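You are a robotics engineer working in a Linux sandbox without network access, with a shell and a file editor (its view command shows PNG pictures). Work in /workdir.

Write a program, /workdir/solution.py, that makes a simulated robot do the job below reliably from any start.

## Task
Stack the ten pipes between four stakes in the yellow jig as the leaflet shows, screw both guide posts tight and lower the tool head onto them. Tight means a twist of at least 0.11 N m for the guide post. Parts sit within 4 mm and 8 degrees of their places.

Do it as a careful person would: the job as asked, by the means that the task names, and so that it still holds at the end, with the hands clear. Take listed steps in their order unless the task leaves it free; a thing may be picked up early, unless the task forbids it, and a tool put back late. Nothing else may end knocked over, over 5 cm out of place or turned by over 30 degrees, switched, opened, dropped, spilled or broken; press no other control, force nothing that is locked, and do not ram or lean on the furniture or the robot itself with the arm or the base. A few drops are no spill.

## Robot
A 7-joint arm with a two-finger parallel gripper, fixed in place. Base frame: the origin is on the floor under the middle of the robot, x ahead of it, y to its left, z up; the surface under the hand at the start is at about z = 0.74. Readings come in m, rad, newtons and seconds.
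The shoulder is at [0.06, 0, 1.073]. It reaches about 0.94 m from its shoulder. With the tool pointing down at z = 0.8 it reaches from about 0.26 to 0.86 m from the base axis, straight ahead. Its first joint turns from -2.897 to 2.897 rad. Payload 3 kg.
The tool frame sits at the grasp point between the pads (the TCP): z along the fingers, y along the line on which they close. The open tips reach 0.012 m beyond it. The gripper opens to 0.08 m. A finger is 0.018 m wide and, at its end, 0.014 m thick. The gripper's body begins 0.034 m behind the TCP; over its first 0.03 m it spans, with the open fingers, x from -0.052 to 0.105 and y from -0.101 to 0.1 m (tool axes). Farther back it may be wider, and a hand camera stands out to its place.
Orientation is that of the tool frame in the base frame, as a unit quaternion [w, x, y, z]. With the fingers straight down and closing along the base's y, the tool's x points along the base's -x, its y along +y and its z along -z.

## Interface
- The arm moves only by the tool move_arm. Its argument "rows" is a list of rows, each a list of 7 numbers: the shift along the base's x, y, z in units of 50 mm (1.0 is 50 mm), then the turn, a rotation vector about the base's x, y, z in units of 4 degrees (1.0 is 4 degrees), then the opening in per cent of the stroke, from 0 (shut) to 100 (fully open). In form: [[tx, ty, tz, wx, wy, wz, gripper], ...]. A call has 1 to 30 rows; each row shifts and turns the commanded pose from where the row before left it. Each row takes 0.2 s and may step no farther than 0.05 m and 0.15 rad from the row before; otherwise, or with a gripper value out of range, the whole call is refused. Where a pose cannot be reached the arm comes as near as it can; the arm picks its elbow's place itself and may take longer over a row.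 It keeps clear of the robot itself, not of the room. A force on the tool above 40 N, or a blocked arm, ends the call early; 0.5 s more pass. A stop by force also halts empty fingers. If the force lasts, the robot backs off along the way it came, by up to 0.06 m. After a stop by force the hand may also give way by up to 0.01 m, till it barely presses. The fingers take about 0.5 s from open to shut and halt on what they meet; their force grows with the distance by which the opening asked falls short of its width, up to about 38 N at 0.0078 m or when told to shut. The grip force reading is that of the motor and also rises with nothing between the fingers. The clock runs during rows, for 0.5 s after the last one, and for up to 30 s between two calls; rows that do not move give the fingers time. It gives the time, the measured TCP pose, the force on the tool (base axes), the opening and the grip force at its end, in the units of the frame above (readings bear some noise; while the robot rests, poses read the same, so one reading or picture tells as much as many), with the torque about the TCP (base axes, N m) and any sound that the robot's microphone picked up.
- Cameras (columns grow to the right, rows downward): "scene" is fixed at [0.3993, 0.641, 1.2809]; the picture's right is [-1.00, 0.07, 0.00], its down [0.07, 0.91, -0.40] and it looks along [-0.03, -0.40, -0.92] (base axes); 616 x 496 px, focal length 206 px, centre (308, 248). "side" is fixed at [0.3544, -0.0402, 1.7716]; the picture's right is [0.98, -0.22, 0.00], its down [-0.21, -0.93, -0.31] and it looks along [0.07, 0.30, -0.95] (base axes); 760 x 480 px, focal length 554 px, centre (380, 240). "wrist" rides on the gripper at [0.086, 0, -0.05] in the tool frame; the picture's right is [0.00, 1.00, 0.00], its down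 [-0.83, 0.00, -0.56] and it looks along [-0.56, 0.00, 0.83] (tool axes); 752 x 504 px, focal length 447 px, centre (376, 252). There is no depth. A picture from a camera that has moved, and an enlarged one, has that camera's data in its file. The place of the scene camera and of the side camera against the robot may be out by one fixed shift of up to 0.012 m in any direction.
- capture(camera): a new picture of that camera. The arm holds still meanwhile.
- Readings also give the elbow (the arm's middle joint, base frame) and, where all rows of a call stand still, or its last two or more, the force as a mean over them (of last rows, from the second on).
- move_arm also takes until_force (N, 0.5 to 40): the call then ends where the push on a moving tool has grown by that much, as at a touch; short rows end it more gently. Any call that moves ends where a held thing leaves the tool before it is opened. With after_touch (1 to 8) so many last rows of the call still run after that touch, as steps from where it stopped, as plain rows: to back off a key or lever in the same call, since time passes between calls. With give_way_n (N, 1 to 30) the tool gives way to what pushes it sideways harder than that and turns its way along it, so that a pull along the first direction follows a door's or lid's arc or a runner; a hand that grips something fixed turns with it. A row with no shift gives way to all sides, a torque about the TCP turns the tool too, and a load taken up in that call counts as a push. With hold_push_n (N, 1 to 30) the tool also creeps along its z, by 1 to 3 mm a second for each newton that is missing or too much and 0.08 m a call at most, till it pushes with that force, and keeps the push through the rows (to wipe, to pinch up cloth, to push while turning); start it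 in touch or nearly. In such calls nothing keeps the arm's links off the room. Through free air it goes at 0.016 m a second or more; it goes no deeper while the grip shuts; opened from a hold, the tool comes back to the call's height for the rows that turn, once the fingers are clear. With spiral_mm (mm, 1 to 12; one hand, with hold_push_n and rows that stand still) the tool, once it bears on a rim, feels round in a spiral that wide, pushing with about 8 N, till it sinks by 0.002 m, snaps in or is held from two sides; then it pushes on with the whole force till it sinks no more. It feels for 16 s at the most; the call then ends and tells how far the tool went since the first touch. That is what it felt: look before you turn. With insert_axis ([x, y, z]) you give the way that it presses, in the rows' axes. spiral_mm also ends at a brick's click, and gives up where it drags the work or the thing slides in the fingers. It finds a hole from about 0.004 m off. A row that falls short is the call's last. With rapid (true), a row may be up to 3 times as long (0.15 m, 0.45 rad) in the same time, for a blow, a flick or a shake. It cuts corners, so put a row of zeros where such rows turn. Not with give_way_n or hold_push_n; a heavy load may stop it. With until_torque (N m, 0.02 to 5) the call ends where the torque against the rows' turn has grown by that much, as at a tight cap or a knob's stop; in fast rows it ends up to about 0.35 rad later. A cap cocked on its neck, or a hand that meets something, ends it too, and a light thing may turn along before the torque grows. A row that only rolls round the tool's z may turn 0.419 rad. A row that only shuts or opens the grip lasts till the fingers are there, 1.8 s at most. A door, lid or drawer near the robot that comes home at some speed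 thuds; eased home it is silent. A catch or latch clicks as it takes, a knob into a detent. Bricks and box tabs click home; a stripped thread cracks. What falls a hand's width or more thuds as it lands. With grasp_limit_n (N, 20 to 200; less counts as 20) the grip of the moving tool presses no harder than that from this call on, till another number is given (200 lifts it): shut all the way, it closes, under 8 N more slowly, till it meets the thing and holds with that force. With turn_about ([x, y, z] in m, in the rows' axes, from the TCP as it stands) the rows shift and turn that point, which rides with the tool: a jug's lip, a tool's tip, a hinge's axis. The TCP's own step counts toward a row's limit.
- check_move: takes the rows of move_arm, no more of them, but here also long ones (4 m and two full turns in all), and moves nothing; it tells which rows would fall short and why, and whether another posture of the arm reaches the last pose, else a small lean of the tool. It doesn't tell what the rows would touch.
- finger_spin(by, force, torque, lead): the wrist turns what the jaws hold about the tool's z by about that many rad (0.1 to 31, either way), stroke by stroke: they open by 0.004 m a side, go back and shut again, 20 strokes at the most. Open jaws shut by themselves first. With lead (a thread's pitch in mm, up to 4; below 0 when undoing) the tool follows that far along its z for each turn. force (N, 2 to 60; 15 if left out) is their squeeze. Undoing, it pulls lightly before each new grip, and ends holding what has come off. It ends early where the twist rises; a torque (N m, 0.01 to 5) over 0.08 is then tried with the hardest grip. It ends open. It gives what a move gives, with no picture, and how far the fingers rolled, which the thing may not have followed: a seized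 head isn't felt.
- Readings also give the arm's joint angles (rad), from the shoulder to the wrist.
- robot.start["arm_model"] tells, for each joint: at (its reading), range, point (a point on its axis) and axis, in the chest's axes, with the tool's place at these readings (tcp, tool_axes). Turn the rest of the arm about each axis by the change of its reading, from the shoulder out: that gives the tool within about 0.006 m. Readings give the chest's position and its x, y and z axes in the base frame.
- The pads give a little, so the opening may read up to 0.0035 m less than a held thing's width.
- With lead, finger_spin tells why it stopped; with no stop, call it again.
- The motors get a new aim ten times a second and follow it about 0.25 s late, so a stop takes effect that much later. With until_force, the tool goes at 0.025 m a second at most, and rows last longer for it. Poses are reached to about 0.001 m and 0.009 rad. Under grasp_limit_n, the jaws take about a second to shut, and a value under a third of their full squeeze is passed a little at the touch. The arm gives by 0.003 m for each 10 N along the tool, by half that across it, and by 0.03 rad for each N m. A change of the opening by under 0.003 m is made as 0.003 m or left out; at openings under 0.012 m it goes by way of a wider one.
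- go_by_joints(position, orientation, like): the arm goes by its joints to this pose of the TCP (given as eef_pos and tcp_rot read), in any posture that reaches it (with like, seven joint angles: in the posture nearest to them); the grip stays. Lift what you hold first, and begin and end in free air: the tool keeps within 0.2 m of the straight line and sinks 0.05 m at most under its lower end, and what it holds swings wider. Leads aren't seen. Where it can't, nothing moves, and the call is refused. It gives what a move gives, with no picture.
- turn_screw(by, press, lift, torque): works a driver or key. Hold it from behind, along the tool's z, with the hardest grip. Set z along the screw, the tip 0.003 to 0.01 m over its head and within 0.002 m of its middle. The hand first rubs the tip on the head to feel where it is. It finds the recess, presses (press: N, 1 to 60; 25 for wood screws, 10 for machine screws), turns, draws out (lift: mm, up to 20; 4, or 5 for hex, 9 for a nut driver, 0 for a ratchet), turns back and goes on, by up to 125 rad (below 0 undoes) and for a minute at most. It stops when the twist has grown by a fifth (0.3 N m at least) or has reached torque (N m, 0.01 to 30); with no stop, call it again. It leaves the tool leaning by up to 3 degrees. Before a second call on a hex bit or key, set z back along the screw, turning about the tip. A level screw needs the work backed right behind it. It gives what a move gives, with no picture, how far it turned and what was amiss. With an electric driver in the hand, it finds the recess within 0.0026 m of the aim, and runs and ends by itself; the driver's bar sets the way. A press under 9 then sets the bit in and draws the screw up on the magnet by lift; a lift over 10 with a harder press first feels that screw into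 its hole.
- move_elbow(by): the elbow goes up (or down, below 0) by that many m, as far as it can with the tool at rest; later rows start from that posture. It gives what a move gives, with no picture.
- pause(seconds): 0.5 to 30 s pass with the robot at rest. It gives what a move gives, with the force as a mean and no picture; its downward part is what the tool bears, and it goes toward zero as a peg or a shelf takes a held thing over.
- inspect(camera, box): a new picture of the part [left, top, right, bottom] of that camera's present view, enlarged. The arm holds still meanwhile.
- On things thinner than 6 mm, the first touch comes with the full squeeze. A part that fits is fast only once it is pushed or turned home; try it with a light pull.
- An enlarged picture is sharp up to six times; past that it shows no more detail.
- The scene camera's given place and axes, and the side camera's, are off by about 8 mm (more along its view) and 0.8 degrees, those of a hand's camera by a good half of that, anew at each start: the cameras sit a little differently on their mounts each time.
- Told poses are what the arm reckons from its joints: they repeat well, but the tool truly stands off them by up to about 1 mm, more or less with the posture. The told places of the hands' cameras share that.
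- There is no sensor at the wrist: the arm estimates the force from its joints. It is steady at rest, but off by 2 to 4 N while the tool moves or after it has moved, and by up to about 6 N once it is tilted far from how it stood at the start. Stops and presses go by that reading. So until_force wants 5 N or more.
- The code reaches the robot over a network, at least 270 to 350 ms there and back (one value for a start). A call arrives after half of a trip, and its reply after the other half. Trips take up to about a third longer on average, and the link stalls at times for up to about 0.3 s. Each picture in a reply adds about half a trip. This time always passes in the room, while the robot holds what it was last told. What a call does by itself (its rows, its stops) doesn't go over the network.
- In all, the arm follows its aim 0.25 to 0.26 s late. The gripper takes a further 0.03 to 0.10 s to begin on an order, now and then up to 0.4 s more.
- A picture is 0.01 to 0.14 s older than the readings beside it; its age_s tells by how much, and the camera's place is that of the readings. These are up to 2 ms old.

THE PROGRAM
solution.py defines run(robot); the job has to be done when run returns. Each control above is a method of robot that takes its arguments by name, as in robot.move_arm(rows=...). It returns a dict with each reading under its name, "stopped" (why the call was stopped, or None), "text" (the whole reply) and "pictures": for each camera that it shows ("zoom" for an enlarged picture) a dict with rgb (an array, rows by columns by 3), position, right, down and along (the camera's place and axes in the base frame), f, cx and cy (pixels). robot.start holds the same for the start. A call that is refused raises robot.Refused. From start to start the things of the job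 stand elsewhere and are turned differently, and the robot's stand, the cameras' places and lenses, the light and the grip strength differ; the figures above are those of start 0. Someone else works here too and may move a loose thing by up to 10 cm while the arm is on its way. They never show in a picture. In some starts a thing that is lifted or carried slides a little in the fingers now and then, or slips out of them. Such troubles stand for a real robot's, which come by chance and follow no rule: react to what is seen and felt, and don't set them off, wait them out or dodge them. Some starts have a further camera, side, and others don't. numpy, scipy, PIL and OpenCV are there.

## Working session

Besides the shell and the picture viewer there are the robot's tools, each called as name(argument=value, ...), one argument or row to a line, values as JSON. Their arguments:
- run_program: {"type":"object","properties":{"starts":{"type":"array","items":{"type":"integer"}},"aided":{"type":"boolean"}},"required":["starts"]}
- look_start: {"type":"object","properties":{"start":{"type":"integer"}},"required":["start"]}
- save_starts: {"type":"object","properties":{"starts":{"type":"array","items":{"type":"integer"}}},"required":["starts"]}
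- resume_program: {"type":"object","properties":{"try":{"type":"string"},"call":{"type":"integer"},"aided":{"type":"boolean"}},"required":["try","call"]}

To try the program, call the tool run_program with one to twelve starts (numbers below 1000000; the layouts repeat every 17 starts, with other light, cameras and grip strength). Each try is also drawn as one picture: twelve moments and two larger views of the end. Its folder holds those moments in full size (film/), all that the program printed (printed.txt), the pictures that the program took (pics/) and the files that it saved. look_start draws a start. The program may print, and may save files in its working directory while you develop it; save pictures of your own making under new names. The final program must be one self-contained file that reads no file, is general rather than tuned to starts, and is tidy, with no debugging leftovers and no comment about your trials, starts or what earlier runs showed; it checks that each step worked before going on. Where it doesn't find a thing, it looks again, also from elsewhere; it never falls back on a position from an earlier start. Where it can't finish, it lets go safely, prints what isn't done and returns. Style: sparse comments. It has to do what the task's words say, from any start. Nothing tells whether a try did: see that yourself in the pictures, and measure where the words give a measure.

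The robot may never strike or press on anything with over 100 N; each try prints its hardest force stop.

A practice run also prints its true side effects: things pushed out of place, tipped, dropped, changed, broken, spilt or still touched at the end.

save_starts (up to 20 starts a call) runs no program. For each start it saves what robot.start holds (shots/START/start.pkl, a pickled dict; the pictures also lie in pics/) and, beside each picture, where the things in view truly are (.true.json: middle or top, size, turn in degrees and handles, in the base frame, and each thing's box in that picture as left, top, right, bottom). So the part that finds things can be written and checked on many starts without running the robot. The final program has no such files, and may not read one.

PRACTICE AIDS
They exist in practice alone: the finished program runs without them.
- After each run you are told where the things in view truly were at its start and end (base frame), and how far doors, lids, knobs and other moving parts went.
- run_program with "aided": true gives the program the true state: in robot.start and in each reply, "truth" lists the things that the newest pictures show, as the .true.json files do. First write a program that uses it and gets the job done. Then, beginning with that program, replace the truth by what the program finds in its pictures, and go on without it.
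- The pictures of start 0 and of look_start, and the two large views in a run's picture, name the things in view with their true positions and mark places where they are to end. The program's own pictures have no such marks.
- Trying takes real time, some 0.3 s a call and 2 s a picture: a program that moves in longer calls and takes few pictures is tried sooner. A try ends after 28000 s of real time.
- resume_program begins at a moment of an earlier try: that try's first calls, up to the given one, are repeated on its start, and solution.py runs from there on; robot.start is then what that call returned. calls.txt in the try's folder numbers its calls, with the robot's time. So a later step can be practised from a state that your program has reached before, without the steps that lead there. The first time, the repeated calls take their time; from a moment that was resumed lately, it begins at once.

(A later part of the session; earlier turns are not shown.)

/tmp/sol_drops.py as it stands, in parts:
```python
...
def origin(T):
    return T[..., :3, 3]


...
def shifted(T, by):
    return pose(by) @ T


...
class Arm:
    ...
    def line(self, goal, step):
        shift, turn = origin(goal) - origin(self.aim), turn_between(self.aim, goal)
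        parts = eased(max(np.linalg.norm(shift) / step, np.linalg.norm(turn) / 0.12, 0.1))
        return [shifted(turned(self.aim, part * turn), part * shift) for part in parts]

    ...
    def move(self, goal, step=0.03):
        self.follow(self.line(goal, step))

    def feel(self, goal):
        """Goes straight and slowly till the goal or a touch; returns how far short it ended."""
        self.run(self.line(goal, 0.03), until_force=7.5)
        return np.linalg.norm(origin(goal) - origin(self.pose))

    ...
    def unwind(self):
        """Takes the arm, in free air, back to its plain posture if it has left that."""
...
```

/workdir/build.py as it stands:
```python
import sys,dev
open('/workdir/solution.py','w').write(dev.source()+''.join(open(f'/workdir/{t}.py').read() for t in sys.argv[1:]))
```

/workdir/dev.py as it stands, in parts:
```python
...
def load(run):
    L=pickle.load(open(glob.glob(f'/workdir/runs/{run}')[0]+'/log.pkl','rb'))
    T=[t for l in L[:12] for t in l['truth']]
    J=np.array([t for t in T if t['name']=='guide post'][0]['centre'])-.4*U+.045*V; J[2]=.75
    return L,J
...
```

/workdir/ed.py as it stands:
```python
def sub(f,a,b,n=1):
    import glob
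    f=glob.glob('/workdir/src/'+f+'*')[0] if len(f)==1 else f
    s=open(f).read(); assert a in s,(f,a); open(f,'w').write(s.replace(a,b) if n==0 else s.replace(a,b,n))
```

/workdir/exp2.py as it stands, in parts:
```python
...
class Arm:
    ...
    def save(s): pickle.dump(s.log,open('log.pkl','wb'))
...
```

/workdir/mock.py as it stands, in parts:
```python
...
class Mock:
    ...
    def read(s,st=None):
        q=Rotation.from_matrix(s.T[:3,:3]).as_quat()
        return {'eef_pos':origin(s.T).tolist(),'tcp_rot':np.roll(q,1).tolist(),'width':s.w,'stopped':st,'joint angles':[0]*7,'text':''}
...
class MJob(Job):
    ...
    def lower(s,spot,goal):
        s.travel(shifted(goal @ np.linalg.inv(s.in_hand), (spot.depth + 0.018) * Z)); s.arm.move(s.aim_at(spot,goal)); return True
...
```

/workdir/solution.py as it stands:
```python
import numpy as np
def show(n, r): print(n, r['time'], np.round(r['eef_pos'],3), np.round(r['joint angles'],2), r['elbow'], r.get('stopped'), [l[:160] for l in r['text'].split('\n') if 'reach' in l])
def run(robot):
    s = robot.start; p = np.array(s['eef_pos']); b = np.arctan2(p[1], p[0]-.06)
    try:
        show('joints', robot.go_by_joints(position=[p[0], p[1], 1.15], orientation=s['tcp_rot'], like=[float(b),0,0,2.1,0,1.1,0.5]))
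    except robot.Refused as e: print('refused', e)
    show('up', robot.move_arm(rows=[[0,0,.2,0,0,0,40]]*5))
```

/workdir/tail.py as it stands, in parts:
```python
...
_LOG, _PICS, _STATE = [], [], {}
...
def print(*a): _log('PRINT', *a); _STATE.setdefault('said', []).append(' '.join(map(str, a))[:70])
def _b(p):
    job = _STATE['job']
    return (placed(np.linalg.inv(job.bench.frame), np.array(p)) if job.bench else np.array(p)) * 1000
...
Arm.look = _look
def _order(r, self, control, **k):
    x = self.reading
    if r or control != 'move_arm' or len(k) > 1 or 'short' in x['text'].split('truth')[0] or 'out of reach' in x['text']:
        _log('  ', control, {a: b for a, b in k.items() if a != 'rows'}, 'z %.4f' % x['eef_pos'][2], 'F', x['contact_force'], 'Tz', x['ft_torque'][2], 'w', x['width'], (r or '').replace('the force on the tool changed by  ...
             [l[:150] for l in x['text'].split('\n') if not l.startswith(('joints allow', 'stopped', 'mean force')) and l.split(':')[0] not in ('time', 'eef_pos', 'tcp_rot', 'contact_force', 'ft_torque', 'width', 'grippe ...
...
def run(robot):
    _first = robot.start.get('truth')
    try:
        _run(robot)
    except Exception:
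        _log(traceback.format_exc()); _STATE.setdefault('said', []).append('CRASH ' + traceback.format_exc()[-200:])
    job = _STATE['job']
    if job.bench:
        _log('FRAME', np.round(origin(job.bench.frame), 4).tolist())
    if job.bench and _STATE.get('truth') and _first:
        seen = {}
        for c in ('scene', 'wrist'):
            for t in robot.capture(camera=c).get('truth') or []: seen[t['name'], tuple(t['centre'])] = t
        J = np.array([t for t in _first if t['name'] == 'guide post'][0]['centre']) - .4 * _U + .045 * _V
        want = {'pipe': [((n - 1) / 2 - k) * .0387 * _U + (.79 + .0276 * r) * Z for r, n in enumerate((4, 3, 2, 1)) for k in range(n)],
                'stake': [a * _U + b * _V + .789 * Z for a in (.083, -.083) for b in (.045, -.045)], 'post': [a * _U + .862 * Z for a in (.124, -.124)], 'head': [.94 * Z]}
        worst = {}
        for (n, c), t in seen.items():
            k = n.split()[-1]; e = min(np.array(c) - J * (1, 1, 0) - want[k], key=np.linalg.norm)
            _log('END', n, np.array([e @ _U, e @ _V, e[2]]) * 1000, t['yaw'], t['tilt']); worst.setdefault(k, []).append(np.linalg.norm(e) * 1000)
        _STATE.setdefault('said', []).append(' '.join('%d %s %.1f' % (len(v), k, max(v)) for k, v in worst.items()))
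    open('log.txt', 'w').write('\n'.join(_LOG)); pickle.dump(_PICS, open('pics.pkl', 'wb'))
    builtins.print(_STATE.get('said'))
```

resume_program(
  try="runs/014_start4012",
  call=364,
  aided=true,
)

```text
start 4012: the program ran to its end; ended at 775 s after 2 calls; force stops 0; side effects: none; picture: runs/016_start4012/film.png
truly, at the start (base frame, m): short pipe middle [0.204, 0.414, 0.771], turned 45.0 degrees; short pipe middle [0.574, 0.044, 0.771], turned 45.0 degrees; short pipe middle [0.247, 0.462, 0.771], turned 45.0 degrees; short pipe middle [0.616, 0.093, 0.771], turned 45.0 degrees; short pipe middle [0.289, 0.51, 0.771], turned 45.0 degrees; short pipe middle [0.662, 0.137, 0.771], turned 45.0 degrees; short pipe middle [0.337, 0.553, 0.771], turned 45.0 degrees; short pipe middle [0.705, 0.185, 0.771], turned 45.0 degrees; short pipe middle [0.379, 0.601, 0.771], turned 45.0 degrees; short pipe middle [0.757, 0.223, 0.771], turned 45.0 degrees; blue stake middle [0.136, 0.546, 0.783], turned -45.0 degrees; blue stake middle [0.175, 0.585, 0.783], turned -45.0 degrees; blue stake middle [0.214, 0.624, 0.783], turned -45.0 degrees; blue stake middle [0.253, 0.663, 0.783], turned -45.0 degrees; red tool head middle [0.371, 0.219, 0.783], turned -44.0 degrees; guide post middle [0.728, 0.007, 0.854], turned -45.0 degrees
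truly, at the end (base frame, m): short pipe middle [0.463, 0.335, 0.791], turned -45.0 degrees; short pipe middle [0.518, 0.28, 0.79], turned -45.0 degrees; short pipe middle [0.436, 0.363, 0.79], turned -45.0 degrees; short pipe middle [0.505, 0.295, 0.818], turned -45.0 degrees; short pipe middle [0.491, 0.308, 0.79], turned -45.0 degrees; short pipe middle [0.478, 0.322, 0.818], turned -45.0 degrees; short pipe middle [0.45, 0.349, 0.818], turned -45.0 degrees; short pipe middle [0.491, 0.308, 0.845], turned -45.0 degrees; short pipe middle [0.463, 0.335, 0.845], turned -45.0 degrees; short pipe middle [0.477, 0.321, 0.872], turned 135.0 degrees; blue stake middle [0.568, 0.295, 0.789], turned -90.0 degrees; blue stake middle [0.387, 0.349, 0.789], turned -111.0 degrees; blue stake middle [0.451, 0.412, 0.789], turned -75.0 degrees; blue stake middle [0.504, 0.231, 0.789], turned -90.0 degrees; red tool head middle [0.371, 0.219, 0.783], turned -44.0 degrees; guide post middle [0.39, 0.409, 0.866], turned 24.0 degrees
joints 773.2 [0.316 0.419 1.15 ] [ 0.13 -0.62  1.01  2.4  -0.51  0.83  1.52] [-0.097, 0.05, 1.355] None []
up 775.0 [0.315 0.419 1.2  ] [ 0.17 -0.64  0.94  2.32 -0.47  0.92  1.42] [-0.0991, 0.0401, 1.3549] None []
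```

```bash
cd /workdir; grep -n -A60 "DROP guide" runs/014_start2007/log.txt | grep -v "align pipe\|align stake" | cut -c1-260 | head -30; echo; grep -n -A260 "DROP tool" runs/014_start2008/log.txt | grep -v "align pipe" | cut -c1-220 | head -50
```

```text
163: 520.0 DROP guide post 0.61 [ 42.  33. 335.] tilt 0 yaw 40 span 0.613
164- 525.2    grip 0.0 17.5 [0.71, 0.36, -0.1, 1.57, 0.04, 1.22, -0.71]
165- 525.2 PRINT Looking again: forced.
166- 529.4    move_arm {'until_force': 15} z 1.1248 F [1.4, -0.4, -0.6] Tz 0.25 w 0.008  
172- 543.8 search guide post 0 of 1 views 3 pic 56 t 2.8 [0.18, 0.17, 0.14, 0.13, 0.15, 0.14, 0.17, 0.13, 0.05, 0.09]
178- 560.5    align tool head 4 pic 59 0.59 moved [ 0.8 -0.7 -1.1] turn 0.3 err [ 1.6 -0.5 -0.9]
179- 560.5 search guide post 0 of 1 views 6 pic 59 t 5.3 [0.22, 0.22, 0.18, 0.12, 0.06, 0.09, 0.07, 0.13, 0.08, 0.05]
185- 581.2    align tool head 4 pic 62 0.58 moved [ 0. -0.  0.] turn 0.1 err [ 1.6 -0.4 -0.8]
186- 581.2 search guide post 0 of 1 views 6 pic 62 t 4.7 [0.26, 0.26, 0.2, 0.11, 0.23, 0.08, 0.2, 0.11, 0.09, 0.1]
188- 600.4 search guide post 0 of 1 views 6 pic 65 t 4.2 [0.2, 0.23, 0.24, 0.21, 0.18, 0.17, 0.07, -0.0, 0.23, 0.12]
191- 626.4    align guide post 3 pic 68 0.43 moved [ 0.  -0.   0.2] turn 0.0 err [280.1  34.7  58.8]
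192- 626.4 search guide post 1 of 1 views 6 pic 68 t 3.6 [0.34, 0.11, 0.14, 0.17, 0.12, 0.08, 0.24, 0.25, 0.12, 0.13] [93.  5. 63.] [-0.85, -0.25, 0.47]
193- 626.4 PLAN guide post 1 0 t 0.0 [399.  44. 181.] tilt 12 yaw 12 span 0.687 -> [-124.   -0.  194.] tilt 12 yaw 40 span 0.508 g [ 0.   0.  39.5]
194- 637.7    align guide post 1 pic 69 0.45 moved [0.9 1.3 0.2] turn 0.1 err [281.  36.  59.]
195- 642.9    move_arm {'until_force': 7.5} z 0.9213 F [-0.7, -0.3, 1.1] Tz 0.1 w 0.028  
196- 642.9    feel short 0.3
197- 644.1    grip 0.0158 21.7 [0.16, 0.95, 0.01, 1.05, 0.04, 0.94, -0.24]
198- 654.4    inhand guide post pic 70 0.38 n 1 w 0.0158 moved [0.7 0.6 0.2] turn 0.1 err [-243.1   -9.8   95.5]
199- 654.4    align jig/other 1 pic 70 0.00 moved [-0.4  0.6  0. ] turn 0.0 
200- 658.0    move_arm {'until_force': 7.5} z 0.9340 F [-0.2, -1.2, -0.7] Tz 0.07 w 0.0158 stopped in row 2: TOUCH 
201- 658.0    feel short 4.8
202- 663.0    align guide post 1 pic 71 0.37 moved [-0.2  0.6  3.1] turn 0.1 err [-243.5   -9.5   72.8]
203- 663.0 TIGHTEN
204- 665.4    align guide post 1 pic 72 0.36 moved [ 0.3  0.1 -0. ] turn 0.0 err [-243.2   -9.4   72.7]
205- 670.5    move_arm {'until_force': 7.5} z 0.9352 F [0.6, -1.0, 1.3] Tz 0.04 w 0.0278  
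206- 670.5    feel short 0.5
207- 746.7    finger_spin {'by': 30, 'force': 30, 'torque': 0.135, 'lead': 1.5} z 0.9308 F [1.1, 0.2, 0.3] Tz 0.1 w 0.0256 the twist at the wrist rose to the torque asked for ['fingers rolled: 18.919', 'strokes: 9']
208- 754.2    finger_spin {'by': 1, 'force': 30, 'torque': 0.17, 'lead': 1.5} z 0.9308 F [-0.8, -0.4, 0.2] Tz 0.14 w 0.0258  ['fingers rolled: 0.995', 'strokes: 1']
209- 758.8    align guide post 1 pic 73 0.36 moved [ 0.4  0.4 -0.8] turn 0.0 err [-242.9   -9.6   68.9]
210- 758.8 PRINT Stopping: no guide post can be brought to its place.

226: 927.6 DROP tool head 0.91 [ -2.  -8. 275.] tilt 0 yaw -4 span 0.454
227- 932.1    grip 0.0 19.2 [-0.6, -0.18, 1.43, 2.25, 0.22, 0.94, -0.08]
228- 932.1 PRINT Looking again: forced.
229- 936.3    move_arm {'until_force': 15} z 1.0639 F [-0.9, 0.6, 0.8] Tz 0.05 w 0.0082  
230- 945.9    go_by_joints {'position': [0.3217, 0.4352, 1.1484], 'orientation': [-0.016, 0.231, 0.973, 0.002], 'like': [1.0293974610612024, 0.0, 0.0, 2.1, 0.0, 1.1, 1.4955868076300742]} z 1.1488 F [-0.7, 0.9, 1.7] Tz 0.
232- 956.6    align stake 3 pic 75 0.39 moved [ 0.2  0.8 -0.5] turn 0.1 err [ 0.4  0.6 -0.5]
233- 956.6    align stake 3 pic 75 0.00 moved [-2.1  0.3 -0.2] turn 0.3 err [-3.1  0.8 -1.1]
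234- 956.6    align stake 3 pic 75 0.36 moved [ 0.7  0.8 -1. ] turn 0.1 err [ 0.4  0.5 -0.2]
235- 956.6    align stake 3 pic 75 0.17 moved [-0.1 -0.1 -0.3] turn 0.1 err [ 0.2 -0.8  0.6]
236- 956.6    align guide post 3 pic 75 0.33 moved [-0.1  0.4 -0.4] turn 0.4 err [-0.1  1.2 -1. ]
237- 956.6    align guide post 3 pic 75 0.33 moved [-0.2 -0.9 -0.1] turn 0.3 err [248.1  -0.4  -1. ]
238- 956.6 search stake 0 of 1 views 3 pic 75 t 0.4 
239- 956.6 search tool head 0 of 1 views 3 pic 75 t 4.6 [0.23, 0.22, 0.18, 0.14, 0.25, 0.11, 0.12, 0.17, 0.2, 0.1]
241- 974.7    align stake 6 pic 78 0.42 moved [ 0.1  0.7 -0.8] turn 0.4 err [ 0.3  0.5 -0.8]
242- 974.7    align stake 6 pic 78 0.39 moved [ 1.   0.7 -1.4] turn 0.5 err [ 0.7  0.4 -0.6]
243- 974.7    align stake 6 pic 78 0.18 moved [ 0.1  0.2 -1.3] turn 0.2 err [ 0.3 -0.5 -0.4]
244- 974.7    align guide post 5 pic 78 0.37 moved [-0.   0.3 -0.7] turn 0.2 err [-0.   1.  -1.4]
245- 974.7    align guide post 5 pic 78 0.35 moved [-0.1 -0.7 -0.4] turn 0.3 err [248.2  -0.2  -1.2]
246- 974.7 search stake 0 of 1 views 6 pic 78 t 0.7 
247- 974.7 search tool head 0 of 1 views 6 pic 78 t 8.8 [0.26, 0.23, 0.24, 0.24, 0.14, 0.19, 0.13, 0.16, 0.12, 0.13]
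249- 999.1    align stake 5 pic 81 0.42 moved [ 0.7 -0.3 -0.5] turn 0.4 err [ 0.9 -0.4 -0.5]
250- 999.1    align stake 5 pic 81 0.43 moved [ 1.1  0.1 -1.4] turn 0.2 err [ 0.8 -0.2 -0.5]
251- 999.1    align stake 3 pic 81 0.17 moved [ 0.4  0.3 -1.6] turn 0.2 err [ 0.6 -0.4 -0.7]
252- 999.1    align guide post 3 pic 81 0.39 moved [ 0.3  0.  -1.1] turn 0.1 err [ 0.4  0.7 -1.8]
253- 999.1    align guide post 2 pic 81 0.37 moved [ 0.1 -0.5 -0.6] turn 0.2 err [248.4  -0.   -1.5]
254- 999.1 search stake 0 of 1 views 6 pic 81 t 0.7 
255- 999.1 search tool head 0 of 1 views 6 pic 81 t 6.4 [0.25, 0.22, 0.17, 0.17, 0.12, 0.19, 0.13, 0.22, 0.13, 0.12]
256-1024.0    align stake 2 pic 84 0.48 moved [ 0.5 -0.8 -0.4] turn 0.2 err [ 0.6 -0.9 -0.3]
257-1024.0    align stake 2 pic 84 0.44 moved [ 1.  -0.3 -1.3] turn 0.1 err [ 0.7 -0.6 -0.4]
258-1024.0    align stake 2 pic 84 0.36 moved [ 1.   1.9 -0.9] turn 0.2 err [ 1.2  1.2 -0. ]
259-1024.0 search stake 0 of 1 views 6 pic 84 t 4.2 [0.16, 0.15, 0.16, 0.09, 0.05, 0.07, 0.05, 0.07, 0.16]
260-1024.0 search tool head 0 of 1 views 6 pic 84 t 4.7 [0.17, 0.14, 0.1, 0.06, 0.0, 0.13, 0.04, 0.2, 0.21]
261-1050.7    go_by_joints {'position': [0.0254, 0.6182, 1.1489], 'orientation': [0.01, 0.725, -0.688, 0.013], 'like': [1.6267069371578478, 0.0, 0.0, 2.1, 0.0, 1.1, 0.0035517328210956656]} z 1.1498 F [0.6, 0.5, 0.5] Tz -
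262-1056.0    align stake 2 pic 87 0.36 moved [ 1.   1.9 -0.9] turn 0.2 err [ 1.2  1.2 -0. ]
263-1056.0 search stake 0 of 1 views 6 pic 87 t 4.1 [0.16, 0.15, 0.16, 0.15, 0.16, 0.16, 0.16, 0.1, 0.15, 0.05]
264-1056.0 search tool head 0 of 1 views 6 pic 87 t 5.2 [0.17, 0.14, 0.04, 0.07, 0.1, 0.12, 0.08, 0.0, 0.13, 0.04]
265-1087.6 search stake 0 of 1 views 6 pic 90 t 1.8 [0.0, 0.25, 0.03, 0.09, 0.28, 0.05]
266-1087.6 search tool head 0 of 1 views 6 pic 90 t 3.9 [0.04, 0.07, 0.12, 0.08, 0.04, 0.03, 0.14, 0.09]
268-1110.2    align stake 2 pic 93 0.22 moved [-0.2  0.2 -1. ] turn 0.2 err [-0.   0.1 -1. ]
269-1110.2    align stake 3 pic 93 0.35 moved [ 0.1  1.1 -0.9] turn 0.1 err [-0.2  0.8 -0.1]
270-1110.2    align stake 3 pic 93 0.31 moved [-0.3  0.2 -1.2] turn 0.3 err [-0.1 -0.5 -0.3]
271-1110.2    align guide post 3 pic 93 0.37 moved [-0.6  0.4 -0.3] turn 0.2 err [-0.6  1.1 -0.9]
272-1110.2    align guide post 3 pic 93 0.32 moved [-0.8 -0.8 -0.1] turn 0.2 err [247.4  -0.3  -1. ]
273-1110.2 search stake 0 of 1 views 6 pic 93 t 4.6 [0.04, 0.07, 0.05, 0.06, 0.08, 0.03, 0.09, 0.06, 0.05, 0.1]
274-1110.2 search tool head 0 of 1 views 6 pic 93 t 6.4 [0.16, 0.11, 0.1, 0.15, 0.21, 0.1, 0.22, 0.12, 0.1, 0.14]
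276-1136.2    align stake 3 pic 96 0.22 moved [-0.2  0.2 -1. ] turn 0.2 err [-0.   0.1 -1. ]
277-1136.2    align stake 3 pic 96 0.35 moved [ 0.1  1.1 -0.9] turn 0.1 err [-0.2  0.8 -0.1]
278-1136.2    align stake 5 pic 96 0.37 moved [-0.2  1.1 -1.7] turn 0.4 err [ 0.   0.4 -0.8]
279-1136.2    align guide post 3 pic 96 0.37 moved [-0.6  0.4 -0.3] turn 0.2 err [-0.6  1.1 -0.9]
280-1136.2    align guide post 4 pic 96 0.32 moved [-0.8 -0.7 -0.3] turn 0.2 err [247.5  -0.1  -1.2]
```

```bash
cd /workdir; cat show.py; ls runs/014_start2007/film; python - <<'EOF'
from PIL import Image
a=Image.open('runs/014_start2007/film.png').crop((0,600,1280,1000)); b=Image.open('runs/014_start2008/film.png').crop((0,600,1280,1000))
c=Image.new('RGB',(1280,800)); c.paste(a,(0,0)); c.paste(b,(0,400)); c.save('v/a.png')
EOF
```

```text
"""show.py run pic[,pic..] [cols] : wrist pictures with the fitted outlines"""
import dev,sys,pickle,glob,cv2,numpy as np
exec(dev.source('abc'))
K={k.name:k.shape for k in KINDS}; K['jig']=JIG
def view_of(p):
    c=Camera(); c.mount,c.light=p['mount'],p['light']
    return View({**p['pic'],'rgb':cv2.imdecode(p['pic']['rgb'],1)},c,380)
if __name__=='__main__':
    ims=[]
    for a in sys.argv[2:]:
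        run,pics=a.split(':'); P=pickle.load(open(glob.glob('/workdir/runs/*'+run)[-1]+'/pics.pkl','rb'))
        for i in map(int,pics.split(',')):
            p=P[i]; im=dev.draw(view_of(p),[Thing(K[n],new) for n,old,new in p.get('fits',[])],k=1)
            cv2.putText(im,f'{run}:{i}',(5,20),0,.6,(0,255,255),2); ims.append(im)
    dev.sheet(ims,int(sys.argv[1]))
00_0s.png
01_31s.png
02_68s.png
03_93s.png
04_137s.png
05_172s.png
06_244s.png
07_303s.png
08_418s.png
09_520s.png
10_747s.png
11_765s.png
```

View /workdir/v/a.png

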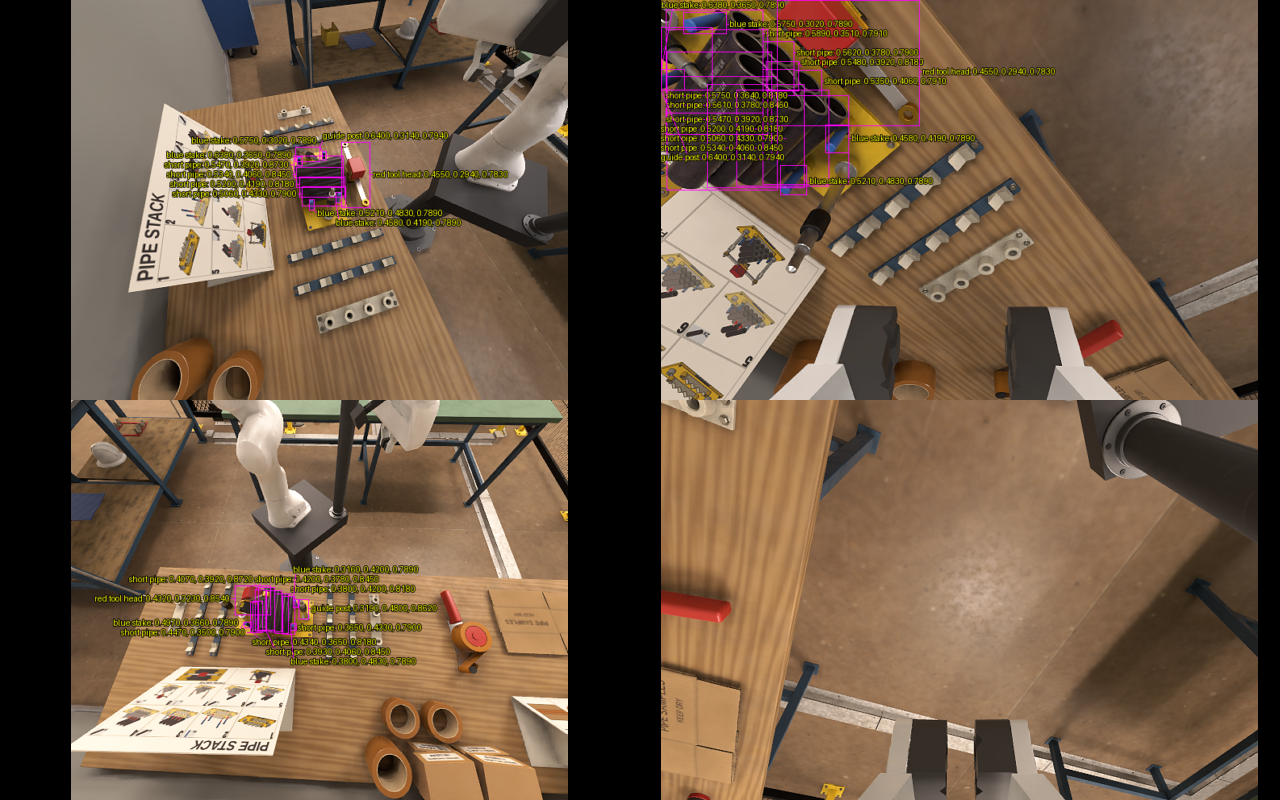

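```bash
cd /workdir; python - <<'EOF'
from ed import sub
sub('d','''                if not (near and self.run(self.line(some[-1], 0.03)[:30])):
                    raise''','''                if not (near and self.run(self.line(some[-1], 0.03)[:30])):
                    self.unwind(0.15)
                    raise''')
sub('d','''    def unwind(self):
        """Takes the arm, in free air, back to its plain posture if it has left that."""''','''    def unwind(self, rise=0.0):
        """Takes the arm, in free air, back to its plain posture if it has left that."""''')
sub('d','''position=list(self.reading["eef_pos"]),''','''position=(origin(self.pose) + rise * Z).tolist(),''')
sub('f','''        if self.load and arm.reading["width"] > self.hold.grasp.width / 2:
            try:
                arm.move(shifted(arm.aim, 0.02 * Z))
                if not self.lower(self.hold.source, self.hold.start):
                    arm.feel(shifted(arm.aim, -0.08 * Z))
            except Upset:
                pass
        if self.load:
''','''        if self.load and arm.reading["width"] > self.hold.grasp.width / 2:
            back = False
            with suppress(Upset):
                arm.move(shifted(arm.aim, 0.02 * Z))
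                back = self.lower(self.hold.source, self.hold.start)
            if not back and arm.reading["width"] > self.hold.grasp.width / 2:
                with suppress(Upset):
                    arm.feel(shifted(arm.aim, (TABLE + 0.02 - arm.aim[2, 3]) * Z))
        if self.load:
''')
sub('a','''from functools import''','''from contextlib import suppress
from functools import''')
EOF
python - <<'EOF'
s=open('/workdir/tail.py').read()
s=s.replace("""def _order(r, self, control, **k):
    x = self.reading
""","""def _order(r, self, control, **k):
    x = self.reading; _STATE['q'] = np.maximum(_STATE.get('q', 0), np.abs(x['joint angles']))
    if r and 'left the tool' in r: _STATE.setdefault('said', []).append('LOST %s at %s' % (_STATE['job'].load and _STATE['job'].load.kind.name, _b(origin(self.pose)).round()))
""")
s=s.replace("""    builtins.print(_STATE.get('said'))""","""    builtins.print(_STATE.get('said'), _STATE['q'][[0, 2, 4]])""")
open('/workdir/tail.py','w').write(s)
EOF
python build.py tail; python mock.py 3 2>&1 | tail -3
```

```text
guide [400.  45. 142.] tilt 12 yaw   12 span 0.688 -> [124.   0. 155.] tilt 12 yaw   47 span 0.538 g [ 0.  0. 40.] rows 65 zmax 1.01 t0.0
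tool  [  11. -154.   65.] tilt  0 yaw   15 span 0.391 -> [  0.   0. 222.] tilt  0 yaw    6 span 0.548 g [0. 0. 6.] rows 51 zmax 1.05 t0.1
17 252.20000000000002
```

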